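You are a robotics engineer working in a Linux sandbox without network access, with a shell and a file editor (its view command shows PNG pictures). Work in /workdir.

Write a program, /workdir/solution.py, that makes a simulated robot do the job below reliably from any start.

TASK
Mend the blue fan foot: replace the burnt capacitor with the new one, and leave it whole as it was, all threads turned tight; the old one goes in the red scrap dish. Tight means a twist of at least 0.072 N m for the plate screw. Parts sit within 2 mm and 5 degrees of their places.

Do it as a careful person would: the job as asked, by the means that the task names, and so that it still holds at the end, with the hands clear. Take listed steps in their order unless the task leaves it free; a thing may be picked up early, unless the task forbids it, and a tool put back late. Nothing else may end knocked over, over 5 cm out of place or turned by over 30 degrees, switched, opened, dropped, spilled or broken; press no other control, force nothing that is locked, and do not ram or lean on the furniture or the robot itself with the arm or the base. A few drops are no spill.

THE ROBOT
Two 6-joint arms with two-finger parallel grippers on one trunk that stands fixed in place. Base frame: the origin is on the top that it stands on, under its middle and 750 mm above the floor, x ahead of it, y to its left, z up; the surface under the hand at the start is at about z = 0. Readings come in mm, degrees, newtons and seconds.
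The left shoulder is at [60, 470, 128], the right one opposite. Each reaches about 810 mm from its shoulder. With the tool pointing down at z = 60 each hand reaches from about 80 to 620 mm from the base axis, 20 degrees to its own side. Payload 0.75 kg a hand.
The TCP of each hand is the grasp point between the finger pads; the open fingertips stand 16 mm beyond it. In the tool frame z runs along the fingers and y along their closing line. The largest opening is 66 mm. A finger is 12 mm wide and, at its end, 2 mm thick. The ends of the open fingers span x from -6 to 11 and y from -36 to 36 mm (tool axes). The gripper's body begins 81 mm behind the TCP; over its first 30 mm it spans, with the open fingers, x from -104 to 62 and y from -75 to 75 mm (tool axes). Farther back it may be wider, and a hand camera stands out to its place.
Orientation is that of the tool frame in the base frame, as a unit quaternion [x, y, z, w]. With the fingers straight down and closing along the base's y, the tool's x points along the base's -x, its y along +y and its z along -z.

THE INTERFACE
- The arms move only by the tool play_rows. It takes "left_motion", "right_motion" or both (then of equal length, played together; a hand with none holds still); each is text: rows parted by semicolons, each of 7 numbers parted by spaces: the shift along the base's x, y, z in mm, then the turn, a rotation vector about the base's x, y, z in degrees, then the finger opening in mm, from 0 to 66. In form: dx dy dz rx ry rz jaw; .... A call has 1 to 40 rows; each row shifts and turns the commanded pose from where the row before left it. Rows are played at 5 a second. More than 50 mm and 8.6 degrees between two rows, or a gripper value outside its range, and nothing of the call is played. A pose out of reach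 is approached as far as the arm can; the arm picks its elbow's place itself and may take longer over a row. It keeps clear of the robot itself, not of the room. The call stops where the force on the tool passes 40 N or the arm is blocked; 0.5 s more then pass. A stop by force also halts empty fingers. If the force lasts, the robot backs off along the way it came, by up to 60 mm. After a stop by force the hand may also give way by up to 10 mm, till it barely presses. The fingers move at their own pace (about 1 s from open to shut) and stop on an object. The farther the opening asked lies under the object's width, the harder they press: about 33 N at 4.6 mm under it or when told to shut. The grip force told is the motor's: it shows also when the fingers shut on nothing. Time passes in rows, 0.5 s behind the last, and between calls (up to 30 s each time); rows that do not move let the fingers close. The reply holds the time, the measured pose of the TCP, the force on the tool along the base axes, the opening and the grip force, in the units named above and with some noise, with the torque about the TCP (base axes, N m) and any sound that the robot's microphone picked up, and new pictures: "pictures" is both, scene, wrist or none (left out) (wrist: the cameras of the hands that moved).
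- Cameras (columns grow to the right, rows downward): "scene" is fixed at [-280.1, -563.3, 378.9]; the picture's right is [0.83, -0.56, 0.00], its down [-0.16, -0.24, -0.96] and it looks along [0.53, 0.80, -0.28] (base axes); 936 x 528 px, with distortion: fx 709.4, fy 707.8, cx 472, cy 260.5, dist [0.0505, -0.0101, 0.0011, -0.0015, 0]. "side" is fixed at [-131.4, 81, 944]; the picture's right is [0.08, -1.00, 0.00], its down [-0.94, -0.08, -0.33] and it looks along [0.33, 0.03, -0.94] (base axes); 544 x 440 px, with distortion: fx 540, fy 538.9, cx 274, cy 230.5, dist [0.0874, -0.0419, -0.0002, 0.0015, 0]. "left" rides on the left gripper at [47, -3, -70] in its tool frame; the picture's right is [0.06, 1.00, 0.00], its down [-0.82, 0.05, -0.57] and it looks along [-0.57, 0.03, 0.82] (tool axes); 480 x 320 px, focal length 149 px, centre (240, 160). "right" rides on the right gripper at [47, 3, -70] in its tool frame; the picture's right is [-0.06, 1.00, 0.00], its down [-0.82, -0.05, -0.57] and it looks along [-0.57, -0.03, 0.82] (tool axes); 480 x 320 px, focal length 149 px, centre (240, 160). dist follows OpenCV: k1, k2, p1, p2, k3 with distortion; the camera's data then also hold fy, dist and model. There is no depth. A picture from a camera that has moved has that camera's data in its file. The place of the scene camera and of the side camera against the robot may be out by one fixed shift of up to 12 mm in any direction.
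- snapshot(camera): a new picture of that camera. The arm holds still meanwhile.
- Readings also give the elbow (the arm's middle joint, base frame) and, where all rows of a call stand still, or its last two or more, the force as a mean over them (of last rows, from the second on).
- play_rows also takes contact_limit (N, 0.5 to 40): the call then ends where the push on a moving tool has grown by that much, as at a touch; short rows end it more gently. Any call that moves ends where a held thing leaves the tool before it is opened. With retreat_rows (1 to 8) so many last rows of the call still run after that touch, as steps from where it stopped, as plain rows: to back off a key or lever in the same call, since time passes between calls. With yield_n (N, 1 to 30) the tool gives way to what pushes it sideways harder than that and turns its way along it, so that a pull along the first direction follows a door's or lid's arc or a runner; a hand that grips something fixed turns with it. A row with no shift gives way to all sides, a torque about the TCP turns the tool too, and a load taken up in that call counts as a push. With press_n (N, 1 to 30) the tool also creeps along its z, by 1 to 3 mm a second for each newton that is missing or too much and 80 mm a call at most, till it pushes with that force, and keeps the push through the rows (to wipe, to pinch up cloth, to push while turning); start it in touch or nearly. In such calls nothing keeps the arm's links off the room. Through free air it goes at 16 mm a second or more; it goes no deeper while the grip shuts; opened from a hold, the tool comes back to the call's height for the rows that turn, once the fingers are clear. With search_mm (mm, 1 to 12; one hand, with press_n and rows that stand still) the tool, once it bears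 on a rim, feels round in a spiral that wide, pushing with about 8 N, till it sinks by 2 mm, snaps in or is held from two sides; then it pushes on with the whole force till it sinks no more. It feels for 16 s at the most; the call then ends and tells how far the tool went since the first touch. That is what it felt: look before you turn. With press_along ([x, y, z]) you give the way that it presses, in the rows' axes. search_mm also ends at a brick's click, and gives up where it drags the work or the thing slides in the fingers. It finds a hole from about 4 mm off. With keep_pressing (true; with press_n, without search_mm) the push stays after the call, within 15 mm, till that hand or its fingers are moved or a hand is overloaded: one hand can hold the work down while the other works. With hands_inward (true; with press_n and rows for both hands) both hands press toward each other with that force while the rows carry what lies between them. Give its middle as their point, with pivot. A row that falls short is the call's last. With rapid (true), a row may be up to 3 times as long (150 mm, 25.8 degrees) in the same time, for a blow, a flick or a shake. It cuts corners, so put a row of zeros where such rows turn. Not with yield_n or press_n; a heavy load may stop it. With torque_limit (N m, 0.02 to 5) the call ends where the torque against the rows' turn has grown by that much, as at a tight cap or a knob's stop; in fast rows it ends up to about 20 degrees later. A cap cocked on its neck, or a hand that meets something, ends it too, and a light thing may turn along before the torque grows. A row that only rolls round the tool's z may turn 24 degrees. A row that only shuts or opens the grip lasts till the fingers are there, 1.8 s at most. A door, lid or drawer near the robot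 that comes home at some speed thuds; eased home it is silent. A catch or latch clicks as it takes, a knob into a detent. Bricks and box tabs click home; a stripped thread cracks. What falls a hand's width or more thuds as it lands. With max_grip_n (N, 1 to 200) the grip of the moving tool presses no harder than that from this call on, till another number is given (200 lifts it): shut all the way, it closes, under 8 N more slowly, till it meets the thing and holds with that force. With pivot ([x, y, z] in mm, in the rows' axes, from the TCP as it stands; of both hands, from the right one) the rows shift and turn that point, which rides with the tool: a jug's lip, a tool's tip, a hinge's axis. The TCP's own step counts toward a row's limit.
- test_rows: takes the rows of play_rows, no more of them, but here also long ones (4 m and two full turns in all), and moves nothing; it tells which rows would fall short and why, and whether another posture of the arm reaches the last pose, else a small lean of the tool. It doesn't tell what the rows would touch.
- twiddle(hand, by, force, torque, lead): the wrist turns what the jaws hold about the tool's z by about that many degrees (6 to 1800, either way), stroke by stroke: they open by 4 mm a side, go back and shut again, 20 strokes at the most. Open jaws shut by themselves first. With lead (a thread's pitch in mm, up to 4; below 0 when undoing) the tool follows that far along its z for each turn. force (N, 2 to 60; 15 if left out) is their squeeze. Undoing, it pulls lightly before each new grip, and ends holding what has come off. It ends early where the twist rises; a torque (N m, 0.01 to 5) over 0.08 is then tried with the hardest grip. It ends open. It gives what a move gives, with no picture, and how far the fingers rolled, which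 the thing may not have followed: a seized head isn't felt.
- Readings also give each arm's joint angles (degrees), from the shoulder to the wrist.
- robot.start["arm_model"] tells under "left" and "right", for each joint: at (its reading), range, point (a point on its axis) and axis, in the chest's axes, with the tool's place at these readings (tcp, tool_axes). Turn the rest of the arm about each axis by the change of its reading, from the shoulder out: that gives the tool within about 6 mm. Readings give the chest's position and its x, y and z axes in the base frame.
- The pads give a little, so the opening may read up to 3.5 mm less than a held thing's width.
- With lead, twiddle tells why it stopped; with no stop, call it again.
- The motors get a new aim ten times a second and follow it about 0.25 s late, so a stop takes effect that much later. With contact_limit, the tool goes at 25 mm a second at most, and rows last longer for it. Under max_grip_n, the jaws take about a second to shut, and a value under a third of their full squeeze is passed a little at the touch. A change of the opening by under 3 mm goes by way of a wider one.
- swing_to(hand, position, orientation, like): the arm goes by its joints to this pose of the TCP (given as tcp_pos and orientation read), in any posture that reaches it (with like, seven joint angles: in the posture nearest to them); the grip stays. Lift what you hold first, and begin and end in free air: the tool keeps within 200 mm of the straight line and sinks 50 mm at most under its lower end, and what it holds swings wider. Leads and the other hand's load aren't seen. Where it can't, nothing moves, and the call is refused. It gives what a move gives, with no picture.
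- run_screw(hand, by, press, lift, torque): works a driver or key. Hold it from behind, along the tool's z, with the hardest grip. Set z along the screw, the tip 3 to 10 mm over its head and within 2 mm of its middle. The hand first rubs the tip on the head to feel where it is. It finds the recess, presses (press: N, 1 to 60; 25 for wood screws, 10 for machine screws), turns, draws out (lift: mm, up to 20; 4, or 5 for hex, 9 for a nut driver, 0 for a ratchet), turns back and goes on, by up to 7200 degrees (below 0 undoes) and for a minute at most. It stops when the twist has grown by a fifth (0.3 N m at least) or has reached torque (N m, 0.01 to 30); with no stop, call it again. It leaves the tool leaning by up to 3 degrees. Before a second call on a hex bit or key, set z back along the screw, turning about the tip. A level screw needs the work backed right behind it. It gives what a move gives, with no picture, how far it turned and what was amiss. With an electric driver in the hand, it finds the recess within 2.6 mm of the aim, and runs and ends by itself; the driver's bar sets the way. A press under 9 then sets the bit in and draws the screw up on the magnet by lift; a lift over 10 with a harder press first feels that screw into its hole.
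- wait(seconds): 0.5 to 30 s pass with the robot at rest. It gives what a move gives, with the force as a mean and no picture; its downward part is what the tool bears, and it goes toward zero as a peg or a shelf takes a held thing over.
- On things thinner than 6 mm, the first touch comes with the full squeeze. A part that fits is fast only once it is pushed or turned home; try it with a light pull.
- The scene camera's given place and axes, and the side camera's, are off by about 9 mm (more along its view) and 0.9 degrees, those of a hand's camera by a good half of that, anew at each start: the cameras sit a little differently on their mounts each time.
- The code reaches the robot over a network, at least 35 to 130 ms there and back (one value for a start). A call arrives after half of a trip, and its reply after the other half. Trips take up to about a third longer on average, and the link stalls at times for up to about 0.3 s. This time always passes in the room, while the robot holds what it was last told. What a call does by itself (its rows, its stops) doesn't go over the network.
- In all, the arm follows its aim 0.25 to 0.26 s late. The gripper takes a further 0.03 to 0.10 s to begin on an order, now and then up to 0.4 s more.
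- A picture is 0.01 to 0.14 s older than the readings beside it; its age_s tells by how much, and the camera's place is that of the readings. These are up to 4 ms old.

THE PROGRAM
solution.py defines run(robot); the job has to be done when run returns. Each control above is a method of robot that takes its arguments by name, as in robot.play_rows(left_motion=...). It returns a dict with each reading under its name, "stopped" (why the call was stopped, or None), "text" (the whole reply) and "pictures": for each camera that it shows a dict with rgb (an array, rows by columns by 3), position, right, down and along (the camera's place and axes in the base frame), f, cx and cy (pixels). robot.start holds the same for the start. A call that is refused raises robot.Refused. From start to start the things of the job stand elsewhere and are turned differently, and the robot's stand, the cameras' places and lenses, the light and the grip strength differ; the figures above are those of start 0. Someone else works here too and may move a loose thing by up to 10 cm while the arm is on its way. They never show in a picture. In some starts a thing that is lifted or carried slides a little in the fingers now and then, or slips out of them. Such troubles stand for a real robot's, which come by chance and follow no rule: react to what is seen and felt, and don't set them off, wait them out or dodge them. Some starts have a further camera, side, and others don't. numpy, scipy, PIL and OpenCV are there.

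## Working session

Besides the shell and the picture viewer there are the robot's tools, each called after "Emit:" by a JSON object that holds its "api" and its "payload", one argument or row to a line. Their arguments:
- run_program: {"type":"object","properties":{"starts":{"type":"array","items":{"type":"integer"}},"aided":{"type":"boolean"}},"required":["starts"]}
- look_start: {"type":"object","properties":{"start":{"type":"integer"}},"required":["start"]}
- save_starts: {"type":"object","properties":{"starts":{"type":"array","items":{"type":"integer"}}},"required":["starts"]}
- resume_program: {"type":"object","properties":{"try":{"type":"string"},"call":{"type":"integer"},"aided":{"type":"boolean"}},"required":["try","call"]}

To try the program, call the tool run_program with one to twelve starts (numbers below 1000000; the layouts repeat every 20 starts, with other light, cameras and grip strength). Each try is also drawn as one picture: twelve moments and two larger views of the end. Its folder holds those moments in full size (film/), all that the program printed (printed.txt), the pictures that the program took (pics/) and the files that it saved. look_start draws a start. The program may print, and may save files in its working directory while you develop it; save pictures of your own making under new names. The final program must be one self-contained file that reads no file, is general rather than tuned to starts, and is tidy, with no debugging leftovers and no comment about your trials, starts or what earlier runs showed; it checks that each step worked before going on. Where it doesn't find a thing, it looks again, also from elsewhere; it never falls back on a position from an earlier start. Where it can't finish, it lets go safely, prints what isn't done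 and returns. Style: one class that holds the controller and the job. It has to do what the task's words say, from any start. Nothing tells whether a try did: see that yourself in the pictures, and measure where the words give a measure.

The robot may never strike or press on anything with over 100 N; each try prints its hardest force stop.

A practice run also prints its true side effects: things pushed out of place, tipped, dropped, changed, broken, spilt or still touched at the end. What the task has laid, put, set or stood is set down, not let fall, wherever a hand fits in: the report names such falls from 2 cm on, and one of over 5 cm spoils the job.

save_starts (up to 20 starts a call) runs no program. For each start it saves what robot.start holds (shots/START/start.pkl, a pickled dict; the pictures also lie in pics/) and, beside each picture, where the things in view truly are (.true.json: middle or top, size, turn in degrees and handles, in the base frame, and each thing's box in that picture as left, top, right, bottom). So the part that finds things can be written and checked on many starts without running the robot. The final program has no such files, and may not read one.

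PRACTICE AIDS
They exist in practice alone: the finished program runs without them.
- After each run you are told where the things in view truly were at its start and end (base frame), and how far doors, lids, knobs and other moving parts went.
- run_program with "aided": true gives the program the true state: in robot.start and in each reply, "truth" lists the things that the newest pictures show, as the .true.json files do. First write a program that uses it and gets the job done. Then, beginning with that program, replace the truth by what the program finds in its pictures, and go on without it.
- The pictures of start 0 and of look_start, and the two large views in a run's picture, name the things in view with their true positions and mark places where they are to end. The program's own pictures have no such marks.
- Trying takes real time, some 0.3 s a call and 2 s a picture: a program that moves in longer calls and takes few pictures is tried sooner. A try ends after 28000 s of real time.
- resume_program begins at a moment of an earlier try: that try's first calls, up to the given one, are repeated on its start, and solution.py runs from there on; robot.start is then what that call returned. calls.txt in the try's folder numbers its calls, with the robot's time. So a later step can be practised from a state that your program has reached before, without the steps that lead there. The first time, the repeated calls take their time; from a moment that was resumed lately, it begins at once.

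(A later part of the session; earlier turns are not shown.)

```bash
cd /workdir && ls && cat mk.sh && cat e.py && cat devwrap.py && wc -l src/*
```

```text
__pycache__
chk.py
core.py
dbg
dev.py
dev2.py
devwrap.py
e.py
ed.py
exp1.py
exp2.py
exp3.py
exp4.py
exp5.py
lib.py
mk.sh
mont.py
pics
plot.py
py
runs
sh.sh
shots
solution.py
src
src_034
src_036
start0
tmp
vis.py
#!/bin/bash
# mk.sh [experiment file]: build solution.py
cd /workdir
cat src/*.py > core.py
if [ -n "$1" ]; then cat core.py devwrap.py $1 > solution.py; else cp core.py solution.py; fi
python3 -m py_compile solution.py; date
S=int(os.getcwd().split('start')[-1]) if 'start' in os.getcwd() else 0
def main(d):
    d.stage=getattr(d,'stage',0)
    def wrap_(k,step):
        def f(*a):
            d.stage=k
            try: step[1](*a)
            except Exception:
                dbg('#%d'%d.robot.n,'FAIL',k,' < '.join('%s:%d'%(f.name,f.lineno) for f in traceback.extract_tb(__import__('sys').exc_info()[2])[:0:-1]),traceback.format_exc().split('\n')[-2]); d.snap('scene','plate','capac','blue fan','driver'); d.save(); raise
            d.stage=k+1
            if k in (5,6,7,8,9,13): d.snap('scene'); d.save()
            dbg('#%d'%d.robot.n,'DONE',k,step[1].__name__,d.reply['t'],d.true('plate','capac','blue fan','dish'))
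        return (step[0],f,*step[2:])
    A,B=d.steps(),d.last_steps()
    W=[wrap_(k,s) for k,s in enumerate(A+B)]; first=d.stage
    Dev.steps=lambda s: W[first:min(len(A),LAST+1)]
    Dev.last_steps=lambda s: W[max(first,len(A)):LAST+1]
    d.run()
LAST=99

# ---- development wrapper
import pickle, copy, time, os, traceback
def dbg(*a):
    with open('dbg.txt','a') as f: print(*a,file=f)
np.set_printoptions(precision=2, suppress=True, linewidth=200, floatmode='fixed')
class Proxy:
    def __init__(s, robot):
        s.r=robot; s.start=robot.start; s.Refused=robot.Refused; s.log=[robot.start]; s.job=None; s.n=0; s.truth=robot.start.get('truth',[])
    def __getattr__(s, name):
        f=getattr(s.r,name)
        def call(**k):
            if s.job is not None: s.log[-1]['state']=s.job.state()
            rep=f(**k); s.n+=1
            rec=dict(rep); rec['call']=(name,k); rec['n']=s.n; s.log.append(rec)
            if rep.get('truth'): s.truth=rep['truth']
            ex=[l for l in rep['text'].split('\n') if not l.startswith(('left_','right_','chest','t:','left joints','right joints','taken','stops so far'))]
            if ex: dbg('  !',s.n,name,ex)
            return rep
        return call
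class Dev(FanFootRepair):
    def __init__(s, robot, resume=None):
        p=Proxy(robot); super().__init__(p); p.job=s
        if resume:
            for name,n in resume:
                L=pickle.load(open(f'/workdir/runs/{name}/log.pkl','rb')); r=[r for r in L if r.get('n')==n][0]
                if abs([q['t'] for q in L if 't' in q and q.get('n',0)<=n][-1]-robot.start['t'])<3: break
            old=pickle.loads(r['state'])
            for k in ('left','right'): getattr(s,k).__dict__.update(old.pop(k).__dict__)
            s.__dict__.update(old); p.n=n; p.log[0]['n']=n
            if r is not L[-1]:
                prev=pickle.loads([q for q in L if q.get('n')==n-1][0]['state'])
                for k in ('left','right'): getattr(s,k).command=prev[k].command; getattr(s,k).jaw=prev[k].jaw
    def state(s): return pickle.dumps({k:v for k,v in s.__dict__.items() if k not in('robot','reply')})
    def save(s):
        s.robot.log[-1]['state']=s.state(); pickle.dump(s.robot.log,open('log.pkl','wb'))
    def show(s,arm,tag=''):
        P=s.pose(arm)
        dbg('#%d'%s.robot.n,tag,'t',s.reply['t'],P[:3,3],Rotation.from_matrix((P@frame(turn=(0,180,0)))[:3,:3]).as_euler('zxy',degrees=True),'F',arm.force,'Mz',arm.moment[2],'o',arm.opening)
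    def true(s,*n): return ' | '.join('%s %d %d %d y%d t%d'%(t['name'][:7],*t['centre'],t.get('yaw') or 0,t.get('tilt') or 0) for t in s.robot.truth if any(k in t['name'] for k in n) and 'centre' in t)
    def snap(s,a,*n): s.robot.snapshot(camera=a if isinstance(a,str) else a.name); n and dbg('   ',s.true(*n))
    def look(s,arm,*a,**k):
        v=super().look(arm,*a,**k); dbg('#%d'%s.robot.n,'look',arm.name,'%.2f'%v.agreed,v.surprise); return v
    def move(s,arm,goal,*a,**k):
        r=super().move(arm,goal,*a,**k)
        with open('moves.txt','a') as f: print('#%d'%s.robot.n,arm.name,goal[:3,3],gap(s.pose(arm),goal),arm.lead[:3],arm.force,file=f)
        return r
def run(robot):
    d=Dev(robot,globals().get('RESUME'))
    try: main(d)
    finally: d.save()
  300 src/00_head.py
  255 src/10_arm.py
  166 src/20_sight.py
  118 src/30_setup.py
   44 src/40_screws.py
  128 src/50_plate.py
  170 src/60_capacitor.py
   95 src/70_driver.py
   73 src/80_job.py
    3 src/90_tail.py
 1352 total
```

```bash
cd /workdir && cat src/00_head.py src/10_arm.py src/20_sight.py
```

```text
"""Replace the capacitor in the blue fan foot.

All places are in the work frame: its origin lies on the table under the middle
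of the foot, its axes run along the foot's sides. Each hand learns how its joint
readings map to that frame from what its own camera sees of the foot's rim.
Lengths are in mm, angles in degrees.
"""
from itertools import product
from types import SimpleNamespace

import cv2
import numpy as np
from scipy import ndimage
from scipy.spatial.transform import Rotation

# The parts.
MAT_Z, BORDER_Z, CLEAT_Z, RIM_Z, PLATE_Z = 8.0, 13.0, 24.0, 52.0, 51.0
CARRY_Z, OVERHEAD_Z, PARK_Z, FRONT_X = 82.0, 255.0, 270.0, 175.0
SCREWS = np.array([[55.0, 55, 0], [-55, 55, 0], [55, -55, 0], [-55, -55, 0]])
BOSS_Z, DISH_Z, HEAD_HEIGHT, HEAD_WIDTH, RIB_WIDTH = 48.0, 12.0, 3.1, 7.9, 14.0
STROKE, TWIST, WORK_Y = 190.0, 0.15, -48.0
# Pairs of strokes on a screw: the angle of each, and how far over the plate the fingertips keep.
UNDO = [(-STROKE, rise) for rise in (-0.4, 0.2, 0.6, 0.6, 0.6, 0.4)] + [(-100.0, 0.0)]
RUN_IN = [(STROKE, rise) for rise in (1.1, 1.1, 1.1, 0.8, 0.2, -0.4)]
CAPACITOR, DISH, TRAY = (37.0, 15.0, 25.0), (92.0, 72.0), (240.0, 500.0)
DRIVER_TIP_Z, HOLDER_Z, HANDLE_Z, CAP_Z, DRIVER_YAW = 10.0, 83.0, 148.0, 203.0, 50.0

# The hand: straight edges and the outline of one finger, with y counted from its pad.
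TIP, PAD_X = 15.0, 3.3
FINGER_EDGES = np.array([
    [[17.76, 23.03, -33.42], [7.92, 0.76, 16.3]], [[11.61, 0.1, 14.7], [2.06, -0.07, 14.99]],
    [[-0.95, -0.28, 17.22], [-26.01, 6.75, -52.09]], [[3.65, 6.1, -20.23], [9.66, 6.07, -43.11]],
    [[10.13, 6.37, -44.49], [19.15, 7.59, -54.1]], [[18.65, 7.69, -56.49], [7.48, 7.55, -56.57]]])
FINGER_OUTLINE = np.array([[9, 0, 16], [0, 0, 16], [-31, 7, -66], [-31, 7, -85],
                           [-31, 300, -85], [18, 300, -33], [18, 23, -33]], float)
JOINT_FRICTION = np.array([0.35, 0.55, 0.38, 0.05, 0.08, 0.2])
JOINT_STIFFNESS = 7000.0  # N mm for each degree, at the shoulder and the elbow.
PECKS = np.array([[0, 0, 0], [0, 0, 0], [1.5, 0, 0], [-1.5, 0, 0], [0, 1.5, 0], [0, -1.5, 0]])
STILL = np.zeros(6)
FIRST_DOUBT = np.array([4, 0.4, 0.4, 3, 3, 4, 60, 60, 2.0])
POSE_SCATTER = np.array([0.3, 0.3, 0.3, 0.1, 0.1, 0.1])


def require(condition, trouble):
    if not condition:
        raise RuntimeError(trouble)


def frame(position=(0, 0, 0), turn=(0, 0, 0)):
    """A 4 x 4 pose from a position and a rotation vector."""
    pose = np.eye(4)
    pose[:3, :3] = cv2.Rodrigues(np.radians(np.array(turn, float)))[0]
    pose[:3, 3] = position
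    return pose


def upright(position, yaw):
    """The tool pointing down, with its camera looking toward yaw."""
    return frame(position, (0, 0, yaw)) @ frame(turn=(0, 180, 0))


def raised(pose, height):
    return frame((0, 0, height)) @ pose


def nudge(pose, step):
    """The pose shifted and turned by six numbers given in the outer axes."""
    moved = frame(turn=step[3:6]) @ pose
    moved[:3, 3] = pose[:3, 3] + step[:3]
    return moved


def gap(goal, pose):
    """The step that nudges pose to goal."""
    turn = Rotation.from_matrix(goal[:3, :3] @ pose[:3, :3].T).as_rotvec(degrees=True)
    return np.r_[goal[:3, 3] - pose[:3, 3], turn]


def place(pose, points):
    return np.asarray(points, float) @ pose[:3, :3].T + pose[:3, 3]


def wrap(angle, period=360.0):
    return (angle + period / 2) % period - period / 2


def eased(rows, length):
    """The shares of a way that are done after each row; a fast move gets a soft start and end."""
    count = int(rows) + 1
    shares = np.arange(1.0, count + 1)
    return (np.r_[0.3, shares[:-1], count - 0.4, count - 0.12, count] if length / count > 3 else shares) / count


def square_distance(points, half, radius):
    """How far points lie outside a level square with round corners."""
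    local = abs(np.asarray(points)[..., :2]) - (half - radius)
    return np.linalg.norm(np.maximum(local, 0), axis=-1) + np.minimum(local.max(-1), 0) - radius


def filled(low, high, spacing=12.0):
    """A grid of points that fills a box."""
    axes = [np.linspace(a, b, int((b - a) / spacing) + 2) for a, b in zip(low, high)]
    return np.stack(np.meshgrid(*axes), -1).reshape(-1, 3)


def rounded_square(half, radius, z, step=3.0):
    """Points on a level square with round corners, and their outward normals."""
    flat = half - radius
    side = np.linspace(-flat, flat, int(2 * flat / step))
    arc = np.linspace(0, np.pi / 2, int(radius * np.pi / 2 / step) + 2)[1:-1]
    normals = np.vstack([np.tile([1.0, 0, 0], (len(side), 1)), np.c_[np.cos(arc), np.sin(arc), 0 * arc]])
    points = radius * normals + [flat, 0, z]
    points[:, 1] += np.r_[side, np.full(len(arc), flat)]
    turns = [frame(turn=(0, 0, a)) for a in (0, 90, 180, 270)]
    return np.vstack([place(t, points) for t in turns]), np.vstack([place(t, normals) for t in turns])


def circle(radius, centre, count=24):
    angles = np.arange(count) * 2 * np.pi / count
    return centre + radius * np.c_[np.cos(angles), np.sin(angles), 0 * angles]


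def box(size, centre=(0, 0, 0)):
    return centre + (np.mgrid[:2, :2, :2].reshape(3, -1).T - 0.5) * size


def lying_plate(spot):
    """How the plate comes to lie with its middle at a spot: on the foot, leaning on it or beside it."""
    out = square_distance(spot, 80, 30)
    if not -5 < out < 70:
        return frame((*spot[:2], RIM_Z + 3 if out < 0 else BORDER_Z + 5))
    away, slope = spot - np.clip(spot, -50, 50), (RIM_Z - BORDER_Z) / (80 + out)
    turn = np.degrees(slope) * np.cross([0, 0, 1], away) / np.linalg.norm(away)
    return frame((*spot[:2], RIM_Z + 3 - slope * out), turn)


def robust_step(residuals, x, prior):
    """One Gauss-Newton step with Cauchy weights; prior is the information that holds x at zero."""
    r = residuals(x)
    jac = np.array([(residuals(x + 1e-3 * e) - r) / 1e-3 for e in np.eye(len(x))]).T
    dx = np.zeros(len(x))
    for _ in range(8):
        weighted = jac.T / (1 + (r + jac @ dx) ** 2)
        information = weighted @ jac + prior
        dx = -np.linalg.solve(information, weighted @ r + prior @ x)
    return x + dx, r + jac @ dx, information


def project(view, camera, points):
    local = (np.asarray(points, float) - camera[:3, 3]) @ camera[:3, :3]
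    return view.centre + view.f * local[..., :2] / np.maximum(local[..., 2:], 1e-3)


def back_project(view, camera, pixels, z):
    flat = (np.asarray(pixels, float) - view.centre) / view.f
    rays = np.concatenate([flat, np.ones(flat.shape[:-1] + (1,))], -1) @ camera[:3, :3].T
    return camera[:3, 3] + rays * (z - camera[2, 3]) / np.minimum(rays[..., 2:], -1e-3)


def sample(image, pixels):
    if image.ndim == 3:
        return np.stack([sample(channel, pixels) for channel in cv2.split(image)], -1)
    return ndimage.map_coordinates(image, [pixels[..., 1], pixels[..., 0]], order=1, mode="nearest")


def edge_pixels(view, camera, points, tangents):
    """Where points of an edge fall in the picture, and the edge's unit normals there."""
    pixels = project(view, camera, points)
    along = project(view, camera, points + 0.1 * tangents) - pixels
    along /= np.linalg.norm(along, axis=1, keepdims=True) + 1e-12
    return pixels, np.c_[along[:, 1], -along[:, 0]]


def find_edges(image, pixels, normals, reach):
    """The steepest rise, or change of colour, within reach along each normal: its place and its slope."""
    steps = np.arange(-reach - 1, reach + 1.01, 0.25)
    line = pixels[:, None] + steps[:, None] * normals[:, None]
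    aside = np.c_[-normals[:, 1], normals[:, 0]][:, None]
    profile = sum(sample(image, line + k * aside) for k in (-1, 0, 1)) / 3
    slope = 4 * ndimage.gaussian_filter1d(profile, 2.5, axis=1, order=1, mode="nearest")
    if image.ndim == 3:
        slope = np.sqrt(slope.mean(2) ** 2 + 6 * slope.var(2))
    row = np.arange(len(pixels))
    at = np.argmax((slope * np.exp(-0.5 * (steps / reach) ** 2))[:, 4:-4], axis=1) + 4
    for _ in range(3):
        at = at + (slope[row, at + 1] > slope[row, at]) - 1 * (slope[row, at - 1] > slope[row, at])
    before, peak, after = slope[row, at - 1], slope[row, at], slope[row, at + 1]
    offset = steps[at] + 0.125 * np.clip((before - after) / np.minimum(before - 2 * peak + after, -1e-9), -2, 2)
    return pixels + offset[:, None] * normals, np.where(abs(offset) < reach, peak, 0)


def grid(half, cell):
    """A level square of points round the origin."""
    steps = np.arange(-round(half / cell), round(half / cell) + 1) * cell
    return np.stack(np.meshgrid(steps, steps, 0.0, indexing="ij"), -1)[:, :, 0]


def top_view(view, image, places):
    """What the image shows at a grid of places."""
    return cv2.remap(image, np.float32(project(view, view.camera, places)), None, cv2.INTER_LINEAR)


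def cover(view, points):
    """The pixels that a convex body hides."""
    mask, points = np.zeros_like(view.light), points[(points - view.camera[:3, 3]) @ view.camera[:3, 2] > 20]
    if len(points):
        cv2.fillConvexPoly(mask, cv2.convexHull(np.int32(project(view, view.camera, points))), 1)
    return mask


def find_ring(view, near, reach, bore, radius):
    """The best place within reach for a bright level ring round a dark hole, and how well it matches."""
    half = int(2 * radius + 7)
    out = np.hypot(*np.mgrid[-half:half + 1, -half:half + 1] * 0.5)
    hole, ring, outside = out < bore - 0.4, (out > bore + 0.7) & (out < radius - 0.5), abs(out - radius - 2.2) < 1
    kernel = np.float32(ring / ring.sum() - 0.6 * hole / hole.sum() - 0.4 * outside / outside.sum())
    places = grid(reach + half / 2, 0.5) + near
    match = cv2.matchTemplate(top_view(view, view.light, places), kernel, cv2.TM_CCOEFF_NORMED)
    _, score, _, (j, i) = cv2.minMaxLoc(match)
    return places[i + half, j + half], score


def patches(view, mask, z):
    """The mask's patches, taken to lie at height z: for each its pose, with x the long way, and its two sizes."""
    found = []
    for contour in cv2.findContours(np.uint8(mask * view.free), cv2.RETR_EXTERNAL, cv2.CHAIN_APPROX_NONE)[0]:
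        if len(contour) > 12 and sample(cv2.erode(view.free, None), contour).min() > 0:
            outline = back_project(view, view.camera, contour, z)[..., :2]
            centre, sizes, yaw = cv2.minAreaRect(np.float32(outline))
            found.append((frame((*centre, z), (0, 0, yaw + 90 * (sizes[1] > sizes[0]))), max(sizes), min(sizes)))
    return found


def silhouette(view, pose, parts):
    """Points and tangents along the outlines of a body's convex parts, in the body's frame."""
    points, tangents = [], []
    for part in parts:
        pixels = np.clip(project(view, view.camera, place(pose, part)), -2000, 2000)
        hull = cv2.convexHull(pixels.astype(np.float32), returnPoints=False)[:, 0]
        for i, j in zip(hull, np.roll(hull, -1)):
            count = min(int(np.linalg.norm(pixels[j] - pixels[i]) / 2.5) + 1, 30)
            points.append(part[i] + (np.arange(count)[:, None] + 0.5) / count * (part[j] - part[i]))
            tangents += [(part[j] - part[i]) / np.linalg.norm(part[j] - part[i])] * count
    return np.vstack(points), np.array(tangents)


def outline_edges(view, pose, parts, reach):
    """Points of a body's outline, each with the edge found near it in the picture and a weight."""
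    points, tangents = silhouette(view, pose, parts)
    pixels, normals = edge_pixels(view, view.camera, place(pose, points), tangents @ pose[:3, :3].T)
    found, slope = find_edges(view.colour, pixels, normals, reach)
    weight, visible = (slope > 2) * np.clip(slope / 10, 0.3, 1) * 4 / reach, sample(view.free, pixels) > 0.99
    return points[visible], found[visible], normals[visible], weight[visible]


def fit_body(views, pose, parts, spread, reaches):
    """Fit a body's pose to its outlines; gives the pose and the share of the visible outline that agrees."""
    def misses(step):
        moved = pose @ frame(step[:3], step[3:])
        return np.concatenate([((project(view, view.camera, place(moved, points)) - found) * normals).sum(1)
                               for view, (points, found, normals, _) in zip(views, edges)])
    x = np.zeros(6)
    for reach in reaches:
        edges = [outline_edges(view, pose @ frame(x[:3], x[3:]), parts, reach) for view in views]
        weight = np.concatenate([edge[3] for edge in edges])
        x = robust_step(lambda step: misses(step) * weight, x, np.diag(np.array(spread, float) ** -2))[0]
    return pose @ frame(x[:3], x[3:]), np.sum((abs(misses(x)) < 0.9) & (weight > 0)) / max(len(weight), 12)


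# The plate as convex parts, counted from the middle of its top: the slab, the rib and the screw heads.
SCREW_HEAD = np.vstack([circle(4, (0, 0, 0.6)), circle(4, (0, 0, 2.8)), circle(3.4, (0, 0, 3.7))])
PLATE = [np.vstack([rounded_square(74.3, 24.3, z, 8)[0] for z in (0, -3)]), box((14, 61, 10), (0, 0, 5)),
         *(SCREW_HEAD + screw for screw in SCREWS)]
BLOCK, SOCKET = [box(CAPACITOR), box(CAPACITOR)[1::2]], frame((0, 0, 31.5), (0, 0, 90))
FOOT = np.vstack([rounded_square(80, 30, z, 10)[0] for z in (MAT_Z, RIM_Z)])
SEAT, RIB_GRIP = frame((0, 0, PLATE_Z)), upright((0, 0, 18), -90) @ frame((-PAD_X, 0, 0))
# The room that the hand takes up: rail, camera, bracket and wrist; and one finger.
HAND = np.vstack([filled((-42, -75, -108), (16, 75, -81)), filled((16, -16, -95), (62, 16, -65)),
                  filled((-104, -24, -152), (-20, 24, -98)), filled((-30, -32, -235), (30, 32, -108), 25)])
FINGER = np.vstack([np.linspace(*ends, 10) for ends in (
    ((8, 2, 15), (18, 24, -33)), ((-2, 2, 15), (-31, 7, -66)), ((-2, 2, 15), (-20, 38, -66)))])


class FanFootRepair:
    """The controller of both arms, and the job."""

    def __init__(self, robot):
        self.robot = robot
        self.reply = robot.start
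        self.right = self.make_arm("right", -1)
        self.left = self.make_arm("left", 1)
        self.holder = None  # The mouth of the screwdriver's holder.
        self.dish = None
        self.socket = SOCKET  # The way round in which the new capacitor goes in.
        self.plate = None  # Its pose while it is off the foot.
        self.plate_level = None  # The height at which the fingertips meet the seated plate.
        self.tray_shift = 0.0
        self.slip = None  # The two ends of the way on which a load was lost.
        self.sounds = ""

    # ------------------------------------------------------------------ the arms

    def make_arm(self, name, side):
        model = self.robot.start["arm_model"][name]
        chest = np.array(self.robot.start["chest position"], float)
        axes = np.array(model["axis"], float)
        real = np.linalg.norm(axes, axis=1) > 0.5
        tool, mount = frame(chest + model["tcp"]), frame((47.2, -2.8 * side, -70.9))
        tool[:3, :3] = Rotation.from_matrix(np.array(model["tool_axes"]).T).as_matrix()
        mount[:3, :3] = Rotation.from_euler("ZXZ", [-90 - 3.45 * side, 35.1, 180], degrees=True).as_matrix()
        arm = SimpleNamespace(
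            name=name, side=side, real=real, tool=tool, mount=mount,
< truncated lines 313-486 >
...e from the foot, the screwdriver and the leaflet's side of the table."""
        tool = self.pose(arm, joints)
        fingers = FINGER + [0, jaw / 2, 0]
        points = place(tool, np.vstack([HAND, fingers, fingers * [1, -1, 1]]))
        x, y, z = points.T
        out = square_distance(points, 80, 30)
        room = [np.maximum(abs(out + 2.5) - 2.5, z - RIM_Z), 0.8 * (FRONT_X + 0.7 * z - x),
                np.max([abs(out - 8) - 8, np.minimum(abs(x), abs(y)) - 31, z - CLEAT_Z], axis=0),
                np.maximum(abs(abs(x) - TRAY[0] / 2 + 2) - 4, z - BORDER_Z)]
        if self.holder is not None:
            upper = self.pose(arm, np.r_[joints[:3], arm.rest[3:] - arm.offsets[3:6]]) @ np.linalg.inv(arm.tool)
            for body, radius in ((points, 20), (np.linspace(*place(upper, arm.points[[2, 4]]), 20), 55)):
                room.append(np.hypot(np.hypot(*(body - self.holder)[:, :2].T), np.maximum(body[:, 2] - 198, 0)) - radius)
        return min(part.min() for part in room)

    def creep(self, arm, point, stride, rests=1):
        """One short step of the load or the empty hand toward a point, allowing for the joints that stick."""
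        wanted = np.clip((point - self.held(arm)[:3, 3]) * [0.7, 0.7, 1], [-2, -2, -stride], [2, 2, stride])
        jac, before, slack = self.forward(arm, arm.joints)[1], arm.joints, arm.slack
        rates, step = np.linalg.inv(jac)[:, :3], np.zeros(3)
        for _ in range(60):
            pull = slack + rates @ step
            step += 0.3 * (wanted - jac[:3] @ (pull - np.clip(pull, -JOINT_FRICTION, JOINT_FRICTION)) - 0.06 * step)
        self.play(arm, [(np.r_[step, 0, 0, 0], arm.jaw)] + [(STILL, arm.jaw)] * rests)
        moved = arm.joints - before
        slack = np.where(abs(moved) > 0.08, np.sign(moved), slack + rates @ step - moved)
        arm.slack = np.clip(slack, -JOINT_FRICTION, JOINT_FRICTION)

    def steer(self, arm, point, stride=2.5):
        """Creep straight up or down to a point; False if something is in the way."""
        way = point[2] - self.held(arm)[2, 3]
        for _ in range(int(abs(way) / stride) + 4):
            self.creep(arm, point, stride)
            if (point[2] - self.held(arm)[2, 3]) * np.sign(way) < 0.6:
                return True
            if arm.force[2] * np.sign(way) < -12:
                break
        return False

    def swirl(self, arm, point, radius):
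        """Swing the load from the wrist in a shrinking spiral that ends over a point."""
        spiral = np.tile(circle(radius, 0, 8), (5, 1)) * np.linspace(1, 0, 40)[:, None] + point - self.held(arm)[:3, 3]
        commands = np.tile(self.inverse(arm, arm.command, arm.joints), (len(spiral), 1))
        commands[:, 3:5] += np.linalg.solve(self.forward(arm, arm.joints)[1][:2, 3:5], spiral[:, :2].T).T
        self.play(arm, self.rows_through(arm, commands, arm.jaw))

    def stiffness(self, arm):
        """How many newtons the tool presses for each mm that its command lies too low."""
        return 3.4e5 / np.sum((arm.command[:2, 3] - arm.points[1, :2]) ** 2)

    def touch_down(self, arm, point, press=4.0):
        """Creep down toward a point till the tool bears on something; gives the push, or 0 if there was none."""
        self.set_jaw(arm, arm.jaw)
        forces = [arm.force[2]]
        while len(forces) < 30 and self.held(arm)[2, 3] > point[2] + 0.6:
            self.creep(arm, point, np.clip(3 / self.stiffness(arm), 0.6, 2), rests=2)
            push = arm.force[2] - np.median(forces[:3])
            if push > press:
                return push
            forces.append(arm.force[2])
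        return 0.0

    def press(self, arm, force):
        """Lean the shoulder and the elbow so that the tool presses straight down with that much more force."""
        lean = -np.degrees(self.forward(arm, arm.joints)[1][2]) * [0, 1, 1, 0, 0, 0] * force / JOINT_STIFFNESS
        command = self.inverse(arm, arm.command, arm.joints)
        self.play(arm, self.rows_through(arm, [command + share * lean for share in (0.4, 0.8, 1, 1, 1)], arm.jaw))

    def set_jaw(self, arm, jaw):
        self.play(arm, [(STILL, jaw)] * 2)
    # ------------------------------------------------------------------ sight

    def picture(self, arm):
        """A picture of the hand's camera, with the fingers masked and the colours balanced."""
        shot = self.robot.snapshot(camera=arm.name)["pictures"][arm.name]
        rgb = shot["rgb"].astype(np.float32)
        view = SimpleNamespace(f=shot["f"], centre=np.array([shot["cx"], shot["cy"]]) - 0.5, opening=arm.opening,
                               light=rgb @ np.float32([0.299, 0.587, 0.114]), camera=self.pose(arm) @ arm.mount)
        fingers = np.zeros(view.light.shape, np.uint8)
        for side in (-1, 1):
            outline = project(view, arm.mount, (FINGER_OUTLINE + [0, arm.opening / 2, 0]) * [1, side, 1])
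            cv2.fillPoly(fingers, [np.round(outline).astype(np.int32)], 1)
        view.free = np.pad(1 - cv2.dilate(fingers, np.ones((5, 5)))[3:-3, 3:-3], 3).astype(np.float32)
        core = cv2.erode(fingers, np.ones((9, 9))) > 0
        black = rgb[core & (view.light <= np.percentile(view.light[core], 70))].mean(0)
        colours = cv2.blur(rgb, (3, 3))[(view.free > 0) & (rgb.max(2) < 248)]
        ranked = colours[np.argsort(colours.sum(1))]
        white = np.median(ranked[int(0.8 * len(ranked)):int(0.97 * len(ranked))], axis=0)
        view.colour = cv2.GaussianBlur(np.maximum((rgb - black) / np.maximum(white - black, 10) * 125 + 25, 0),
                                       (0, 0), 0.7)
        red, green, blue = cv2.split(view.colour)
        view.red = (red - green - abs(green - blue)) / (red + green + blue + 60)
        view.blue = np.clip(((blue - red) / (blue + red + 80) - 0.09) / 0.08, 0, 1) * view.free
        return view

    @staticmethod
    def finger_edges(opening):
        points, tangents = [], []
        counts = (20, 4, 30, 8, 10, 8) if opening > 40 else (20, 4, 30)
        for side in (-1, 1):
            for (first, last), count in zip(FINGER_EDGES, counts):
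                margin = 0.25 if count == 4 else 0.1
                shares = np.linspace(margin, 1 - margin, count)[:, None]
                points.append((first + shares * (last - first) + [0, opening / 2, 0]) * [1, side, 1])
                tangents += [-side * (last - first) * [1, side, 1] / np.linalg.norm(last - first)] * count
        return np.vstack(points), np.array(tangents)

    def fit_mount(self, arm, views):
        """How the camera sits on the hand, from the edges of the fingers; and the share of edges that agree."""
        grid = np.arange(-21, 21.1, 1.5)
        shifts = np.stack(np.meshgrid(grid, grid, grid), -1).reshape(-1, 3)
        shifts = shifts[np.linalg.norm(shifts @ arm.mount[:3, :3] / [3, 3, 6], axis=1) < 4.5]
        edges, score = [(view, *self.finger_edges(view.opening)) for view in views], 0
        for view, points, tangents in edges:
            normals = 3 * edge_pixels(view, arm.mount, points, tangents)[1]
            pixels, image = project(view, arm.mount, points - shifts[:, None]), np.log(view.light + 15)
            score = score + np.clip(sample(image, pixels + normals) - sample(image, pixels - normals), -0.5, 0.5).sum(1)
        x = np.r_[shifts[np.argmax(score)], 0, 0, 0]
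        for reach in (6, 4, 3, 2, 2):
            seen = []
            for view, points, tangents in edges:
                pixels, normals = edge_pixels(view, nudge(arm.mount, x), points, tangents)
                found, slope = find_edges(view.light, pixels, normals, reach)
                seen.append(np.c_[points, found, normals][slope > 4])
            points, found, normals = np.split(np.vstack(seen), [3, 5], axis=1)
            x, misses, _ = robust_step(
                lambda s: ((project(views[0], nudge(arm.mount, s), points) - found) * normals).sum(1) * 6 / reach,
                x, np.diag(np.array([4, 4, 6, 0.2, 0.2, 0.2]) ** -2.0))
        return nudge(arm.mount, x), np.sum(abs(misses) < 1.5) / sum(len(e[1]) for e in edges)

    @staticmethod
    def find_foot(view):
        """Search a whole picture for the blue rim; gives the camera's rough pose in the work frame."""
        cell, half = 3.0, 34
        x, y = np.mgrid[-half:half + 1, -half:half + 1] * cell
        kernels = {}
        for yaw in range(-16, 17, 4):
            local = abs(place(frame(turn=(0, 0, -yaw)), np.stack([x, y, 0 * x], -1))[..., :2]) - 50
            depth = np.linalg.norm(np.maximum(local, 0), axis=2) + np.minimum(local.max(2), 0) - 27.5
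            ring, inside, outside = np.exp(-0.5 * (depth / 3) ** 2), abs(depth + 16) < 8, abs(depth - 18) < 7
            kernels[yaw] = np.float32(ring / ring.sum() - 0.5 * inside / inside.sum() - 0.5 * outside / outside.sum())
        x, y = np.mgrid[-30:420:cell, -330:380:cell]
        table, best = np.stack([x, y, np.full(x.shape, RIM_Z)], -1), (-np.inf, None)
        for rise, roll, pitch in np.mgrid[-10:11:10, -9:10:3, -9:10:3].reshape(3, -1).T:
            camera = nudge(view.camera, np.array([0, 0, rise, roll, pitch, 0.0]))
            pixels = project(view, camera, table).astype(np.float32)
            plan = cv2.remap(view.blue, pixels[..., 0], pixels[..., 1], cv2.INTER_LINEAR)
            for yaw, kernel in kernels.items():
                _, score, _, (j, i) = cv2.minMaxLoc(cv2.matchTemplate(plan, kernel, cv2.TM_CCORR))
                if score > best[0]:
                    foot = frame(table[i + half, j + half] * [1, 1, 0], (0, 0, yaw))
                    best = score, np.linalg.inv(foot) @ camera
        return best[1]

    @staticmethod
    def fit_rim(view, camera, prior):
        """Fit the camera's pose to the rim. Gives the step to it, its information and the share of edges that agree."""
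        outer, outward = rounded_square(80, 30, RIM_Z)
        tangents, middle, x = np.cross([0, 0, 1], outward), outer - 2.5 * outward, np.zeros(6)
        for reach in (14, 8, 4):
            guess, steps = nudge(camera, x), np.arange(-reach - 5, reach + 5.1, 0.5)
            blue = sample(view.blue, project(view, guess, middle[:, None] + steps[:, None] * outward[:, None]))
            ridge = (blue[:, 8:-12] + blue[:, 12:-8] - blue[:, :-20] - blue[:, 20:]) / 2
            found, normals = edge_pixels(view, guess, middle + steps[10 + ridge.argmax(1), None] * outward, tangents)
            good = (ridge.max(1) > 0.25) & (sample(view.free, found) > 0.99)
            x = robust_step(lambda s: ((project(view, nudge(camera, s), middle) - found) * normals).sum(1)[good]
                            * 4 / reach, x, prior)[0]
        points, off_rim = np.vstack([outer, outer - 5 * outward]), np.vstack([outward, -outward])
        tangents, is_outer = np.vstack([tangents, tangents]), np.arange(len(points)) < len(outer)
        for reach in (2.5, 1.5, 1.5):
            guess = nudge(camera, x)
            pixels, normals = edge_pixels(view, guess, points, tangents)
            width = ((project(view, guess, points - 2.5 * off_rim) - pixels) * normals).sum(1, keepdims=True)
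            normals *= np.sign(width)
            width = np.minimum(abs(width), 2.5)
            darker = sample(view.light, pixels + width * normals) < sample(view.light, pixels - 1.5 * normals)
            normals[darker & is_outer] *= -1
            found, slope = find_edges(view.light, pixels, normals, reach)
            visible = sample(view.free, pixels) > 0.99
            good = visible & (slope > 3)
            weight = (np.clip(slope / 15, 0.3, 1) * np.clip(width[:, 0] / 2, 0.3, 1))[good] * 5 / reach
            x, misses, information = robust_step(
                lambda s: ((project(view, nudge(camera, s), points) - found) * normals).sum(1)[good] * weight, x, prior)
        return x, information, np.sum(abs(misses / weight) < 0.75) / max(visible.sum(), 120)

    @staticmethod
    def fit_bosses(view, camera, prior):
        """Like fit_rim, for the open foot: by the four screw bosses and the rim's outer edge."""
        bosses, spots, x = [], [], np.zeros(6)
        for boss in SCREWS + [0, 0, BOSS_Z]:
            spot, score = find_ring(view, boss, 8, 2.6, 6.8)
            if score > 0.4 and sample(view.free, project(view, camera, circle(6, spot))).min() > 0.5:
                bosses.append(boss)
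                spots.append(project(view, camera, spot))
        if len(bosses) < 2:
            return x, prior, 0.0
        x = robust_step(lambda s: (project(view, nudge(camera, s), bosses) - spots).ravel() / 2, x, prior / 4)[0]
        points, outward = rounded_square(80, 30, RIM_Z)
        points = np.vstack([points] + [circle(size, boss, 12) for boss in bosses for size in (2.6, 6.8)])
        tangents = np.cross([0, 0, 1], np.vstack([outward] + [circle(1, 0, 12)] * 2 * len(bosses)))
        for reach in (2.5, 1.5, 1.5):
            pixels, normals = edge_pixels(view, nudge(camera, x), points, tangents)
            found, slope = find_edges(view.colour, pixels, normals, reach)
            visible = sample(view.free, pixels) > 0.99
            good = visible & (slope > 3)
            weight = np.clip(slope / 15, 0.3, 1)[good] * 5 / reach
            x, misses, information = robust_step(
                lambda s: ((project(view, nudge(camera, s), points) - found) * normals).sum(1)[good] * weight, x, prior)
        return x, information, np.sum(abs(misses / weight) < 0.75) / max(visible.sum(), 120)

    def unsettle(self, shift=1.0, turn=0.6):
        """Note that the foot may have shifted and turned by about this much."""
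        for arm in (self.left, self.right):
            swivel = np.zeros(9)
            swivel[0], swivel[6:] = 1, np.radians(np.cross(arm.axes[0], arm.points[0] + arm.offsets[6:]))
            arm.doubt += turn ** 2 * np.outer(swivel, swivel) + np.diag([0] * 6 + [shift, shift, 0]) ** 2

    def look(self, arm):
        """Take a picture and correct the arm's offsets by the foot in it; view.agreed tells how well it fitted."""
        view = self.picture(arm)
        tool = self.pose(arm)
        arm.doubt += np.diag([0.02, 0.01, 0.01, 0.02, 0.02, 0.05, 0.3, 0.3, 0.05]) ** 2
        lever = np.eye(6)
        lever[:3, 3:] = np.radians(np.cross(np.eye(3), view.camera[:3, 3] - tool[:3, 3])).T
        slopes = lever @ np.c_[self.forward(arm, arm.joints + arm.offsets[:6])[1], np.eye(6)[:, :3]]
        expected = slopes @ arm.doubt @ slopes.T + np.diag(POSE_SCATTER ** 2)
        fit = self.fit_rim if self.plate is None else self.fit_bosses
        step, information, view.agreed = fit(view, view.camera, np.linalg.inv(expected + np.eye(6)))
        view.surprise = np.linalg.solve(lever, step)
        if view.agreed > 0.6:
            gain = arm.doubt @ slopes.T @ np.linalg.inv(expected + 6 * np.linalg.inv(information))
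            arm.offsets += gain @ step
            arm.doubt -= gain @ slopes @ arm.doubt
            view.camera = self.pose(arm) @ arm.mount
        return view
```

```bash
cd /workdir && sed -n 1,190p src/10_arm.py
```

```text
    # ------------------------------------------------------------------ the arms

    def make_arm(self, name, side):
        model = self.robot.start["arm_model"][name]
        chest = np.array(self.robot.start["chest position"], float)
        axes = np.array(model["axis"], float)
        real = np.linalg.norm(axes, axis=1) > 0.5
        tool, mount = frame(chest + model["tcp"]), frame((47.2, -2.8 * side, -70.9))
        tool[:3, :3] = Rotation.from_matrix(np.array(model["tool_axes"]).T).as_matrix()
        mount[:3, :3] = Rotation.from_euler("ZXZ", [-90 - 3.45 * side, 35.1, 180], degrees=True).as_matrix()
        arm = SimpleNamespace(
            name=name, side=side, real=real, tool=tool, mount=mount,
            axes=axes[real] / np.linalg.norm(axes[real], axis=1, keepdims=True),
            points=np.array(model["point"])[real] + chest, rest=np.array(model["at"])[real],
            limits=np.array(model["range"])[real], jaw=66.0,
            # The pose of the load in the tool's frame, and its pose where it was taken.
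            load=None, origin=None,
            # What to add to the six joint readings, and then to the position, to reach the work frame.
            offsets=np.zeros(9), doubt=np.diag(FIRST_DOUBT ** 2),
            # How far each joint's command must lie from its angle to bear the arm's weight.
            lead=np.array([0, -0.9, -0.5, 0, 0, 0]), slack=np.zeros(6))
        self.read(arm)
        arm.command = self.forward(arm, arm.joints)[0]
        return arm

    @staticmethod
    def forward(arm, joints):
        """The tool's pose at these joint angles, and how it changes with each of them."""
        pose, axes, points = np.eye(4), [], []
        for axis, point, angle in zip(arm.axes, arm.points, joints - arm.rest):
            axes.append(pose[:3, :3] @ axis)
            points.append(place(pose, point))
            link = frame(turn=axis * angle)
            link[:3, 3] = point - link[:3, :3] @ point
            pose = pose @ link
        pose = pose @ arm.tool
        return pose, np.c_[np.radians(np.cross(axes, pose[:3, 3] - points)), axes].T

    def inverse(self, arm, goal, joints):
        """The joint angles for a pose, found from nearby ones; None if it is out of reach."""
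        for _ in range(30):
            pose, jac = self.forward(arm, joints)
            miss = gap(goal, pose)
            if np.abs(miss).max() < 0.004:
                joints = wrap(joints)
                within = (joints > arm.limits[:, 0] + 1) & (joints < arm.limits[:, 1] - 1)
                return joints if within.all() else None
            step = np.linalg.solve(jac.T @ jac + 1e-4 * np.eye(6), jac.T @ miss)
            joints = joints + step * min(1.0, 15 / np.abs(step).max())
        return None

    def read(self, arm):
        """Take over the last reply; the tool's pose refines the rounded joint readings."""
        joints = np.array(self.reply[arm.name + "_joint angles"], float)[arm.real]
        told = frame(self.reply[arm.name + "_tcp_pos"])
        told[:3, :3] = Rotation.from_quat(self.reply[arm.name + "_orientation"]).as_matrix()
        pose, jac = self.forward(arm, joints)
        arm.joints = joints + np.linalg.solve(jac.T @ jac + 2 * np.eye(6), jac.T @ gap(told, pose))
        arm.opening = self.reply[arm.name + "_opening"]
        arm.force = np.array(self.reply[arm.name + "_force"], float)
        arm.moment = np.array(self.reply[arm.name + "_moment"], float)

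    def pose(self, arm, joints=None):
        """Where the tool is in the work frame, now or at these joint readings."""
        joints = arm.joints if joints is None else joints
        return frame(arm.offsets[6:]) @ self.forward(arm, joints + arm.offsets[:6])[0]

    def held(self, arm):
        """The pose of the hand's load, or of the empty hand."""
        return self.pose(arm) if arm.load is None else self.pose(arm) @ arm.load

    def joints_for(self, arm, goal, near=None):
        """The joint readings at which the tool has this pose in the work frame, or None."""
        if near is None:
            near = min((np.array([70.0, 20, 80, 0, 80, roll]) for roll in (-135, -45, 45, 135)),
                       key=lambda joints: np.linalg.norm(gap(goal, self.pose(arm, joints))[3:]))
        joints = self.inverse(arm, frame(-arm.offsets[6:]) @ goal, near + arm.offsets[:6])
        return None if joints is None else joints - arm.offsets[:6]

    def take(self, reply):
        """Take over a reply; gives the reason why its call was stopped, if it was."""
        self.reply = reply
        self.sounds += str(reply.get("heard") or "")
        self.read(self.left)
        self.read(self.right)
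        return reply["stopped"] or ""

    def swing(self, arm, joints):
        """Go to these joint angles. Unlike rows, this leaves the command known."""
        arm.command, like = self.forward(arm, joints + arm.lead)[0], np.zeros(len(arm.real))
        like[arm.real] = joints
        self.take(self.robot.swing_to(
            hand=arm.name, position=arm.command[:3, 3].tolist(), like=like.tolist(),
            orientation=Rotation.from_matrix(arm.command[:3, :3]).as_quat().tolist()))

    def play(self, arm, rows, **options):
        """Play rows of (step, opening) and keep track of the command; False if a twist or a lost pinch ends them."""
        arm.slack = np.zeros(6)
        for first in range(0, len(rows), 40):
            batch, before = rows[first:first + 40], self.held(arm)
            text = "; ".join(" ".join(f"{v:.4f}" for v in (*step, jaw)) for step, jaw in batch)
            for step, arm.jaw in batch:
                arm.command = nudge(arm.command, step)
            stop = self.take(self.robot.play_rows(**{arm.name + "_motion": text}, **options))
            if stop:
                arm.command = self.forward(arm, arm.joints + arm.lead)[0]
            if arm.load is not None and (arm.opening < 6 or "left the tool" in stop):
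                self.slip, arm.load = np.array([before[:3, 3], self.held(arm)[:3, 3]]), None
                raise RuntimeError(f"the load slipped out of the {arm.name} hand")
            if stop:
                require("torque" in stop or "left the tool" in stop, stop)
                return False
        return True

    def shift(self, arm, way):
        """Shift the command as it stands, so that the arm goes on bearing its load and doesn't dip."""
        shares = np.diff(eased(np.linalg.norm(way) / 8, 99), prepend=0)
        self.play(arm, [(share * np.r_[way, 0, 0, 0], arm.jaw) for share in shares])

    def rows_through(self, arm, commands, jaw):
        """Rows that lead the command through these sets of joint angles."""
        rows, last = [], arm.command
        for joints in commands:
            pose = self.forward(arm, joints)[0]
            step = gap(pose, last)
            parts = int(max(np.linalg.norm(step[:3]) / 48, np.linalg.norm(step[3:]) / 8.4)) + 1
            rows += [(step / parts, jaw)] * parts
            last = pose
        return rows

    def follow(self, arm, path, jaw, learn=True):
        """Go through joint readings. Each command leads by the joint's friction, and drops that lead at the end."""
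        signs, commands = np.zeros(6), []
        for last, joints in zip([arm.joints, *path], path):
            signs = np.where(abs(joints - last) > 0.04 / len(path), np.sign(joints - last), signs)
            commands.append(joints + arm.lead + signs * JOINT_FRICTION)
        commands += [commands[-1], path[-1] + arm.lead]
        jaw = arm.jaw if jaw is None else jaw
        require(any(self.play(arm, self.rows_through(arm, commands, jaw)) for _ in range(2)), "a move was cut short")
        if learn:
            arm.lead[:3] += 0.5 * np.clip(path[-1] - arm.joints, -0.6, 0.6)[:3]

    def move(self, arm, goal, speed=30.0, jaw=None, learn=True):
        """Go straight to a pose; speed is in mm a row."""
        start, path = self.pose(arm), [arm.joints]
        way = gap(goal, start)
        for share in eased(max(np.linalg.norm(way[:3]) / speed, np.linalg.norm(way[3:]) / 7), np.abs(way).max()):
            path.append(self.joints_for(arm, nudge(start, share * way), path[-1]))
            require(path[-1] is not None, f"a pose is out of the {arm.name} arm's reach")
        self.follow(arm, path[1:], jaw, learn)

    def carry(self, arm, goal, speed=25.0, learn=True):
        """Move the load straight to a pose."""
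        self.move(arm, goal @ np.linalg.inv(arm.load), speed, learn=learn)

    def overhead(self, arm, joints, height):
        """These joint readings with the hand lifted to a height; it is drawn in and righted as far as that needs."""
        unrolled = joints * [1, 1, 1, 1, 1, 0]
        pose = self.pose(arm, unrolled)
        inward = (arm.points[1] + arm.offsets[6:] - pose[:3, 3]) * [0.3, 0.3, 0]
        relief = np.r_[inward, np.degrees(np.cross(pose[:3, 2], [0, 0, -1]))]
        for share in np.linspace(0, 1, 11) if height > pose[2, 3] + 5 else ():
            found = self.joints_for(arm, nudge(raised(pose, height - pose[2, 3]), share * relief), unrolled)
            if found is not None and found[2] > 20:
                return np.r_[found[:5], joints[5]]
        return joints

    def travel(self, arm, goal, jaw=None, heights=(0, 130, 190, OVERHEAD_Z)):
        """Go to a pose by the joints, at the lowest of these heights at which the way is clear."""
        end, jaw = self.joints_for(arm, goal), arm.jaw if jaw is None else jaw
        require(end is not None, f"a pose is out of the {arm.name} arm's reach")
        for height in heights:
            path = [arm.joints]
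            for stop in (self.overhead(arm, arm.joints, height), self.overhead(arm, end, height), end):
                last = path[-1]
                way = np.linalg.norm(gap(self.pose(arm, stop), self.pose(arm, last))[:3])
                if way > 0.01 or len(path) == 1 and stop is end:
                    rows = max(way / 35, np.abs(stop - last).max() / 7)
                    path += [last + share * (stop - last) for share in eased(rows, 99)]
            room = [self.clearance(arm, joints, max(jaw, arm.opening)) for joints in path]
            if min(room) > min(12, room[0] - 2, room[-1] - 2):
                break
        self.follow(arm, path[1:], jaw)

    def clearance(self, arm, joints, jaw):
        """How far the hand and forearm are from the foot, the screwdriver and the leaflet's side of the table."""
        tool = self.pose(arm, joints)
        fingers = FINGER + [0, jaw / 2, 0]
        points = place(tool, np.vstack([HAND, fingers, fingers * [1, -1, 1]]))
        x, y, z = points.T
```

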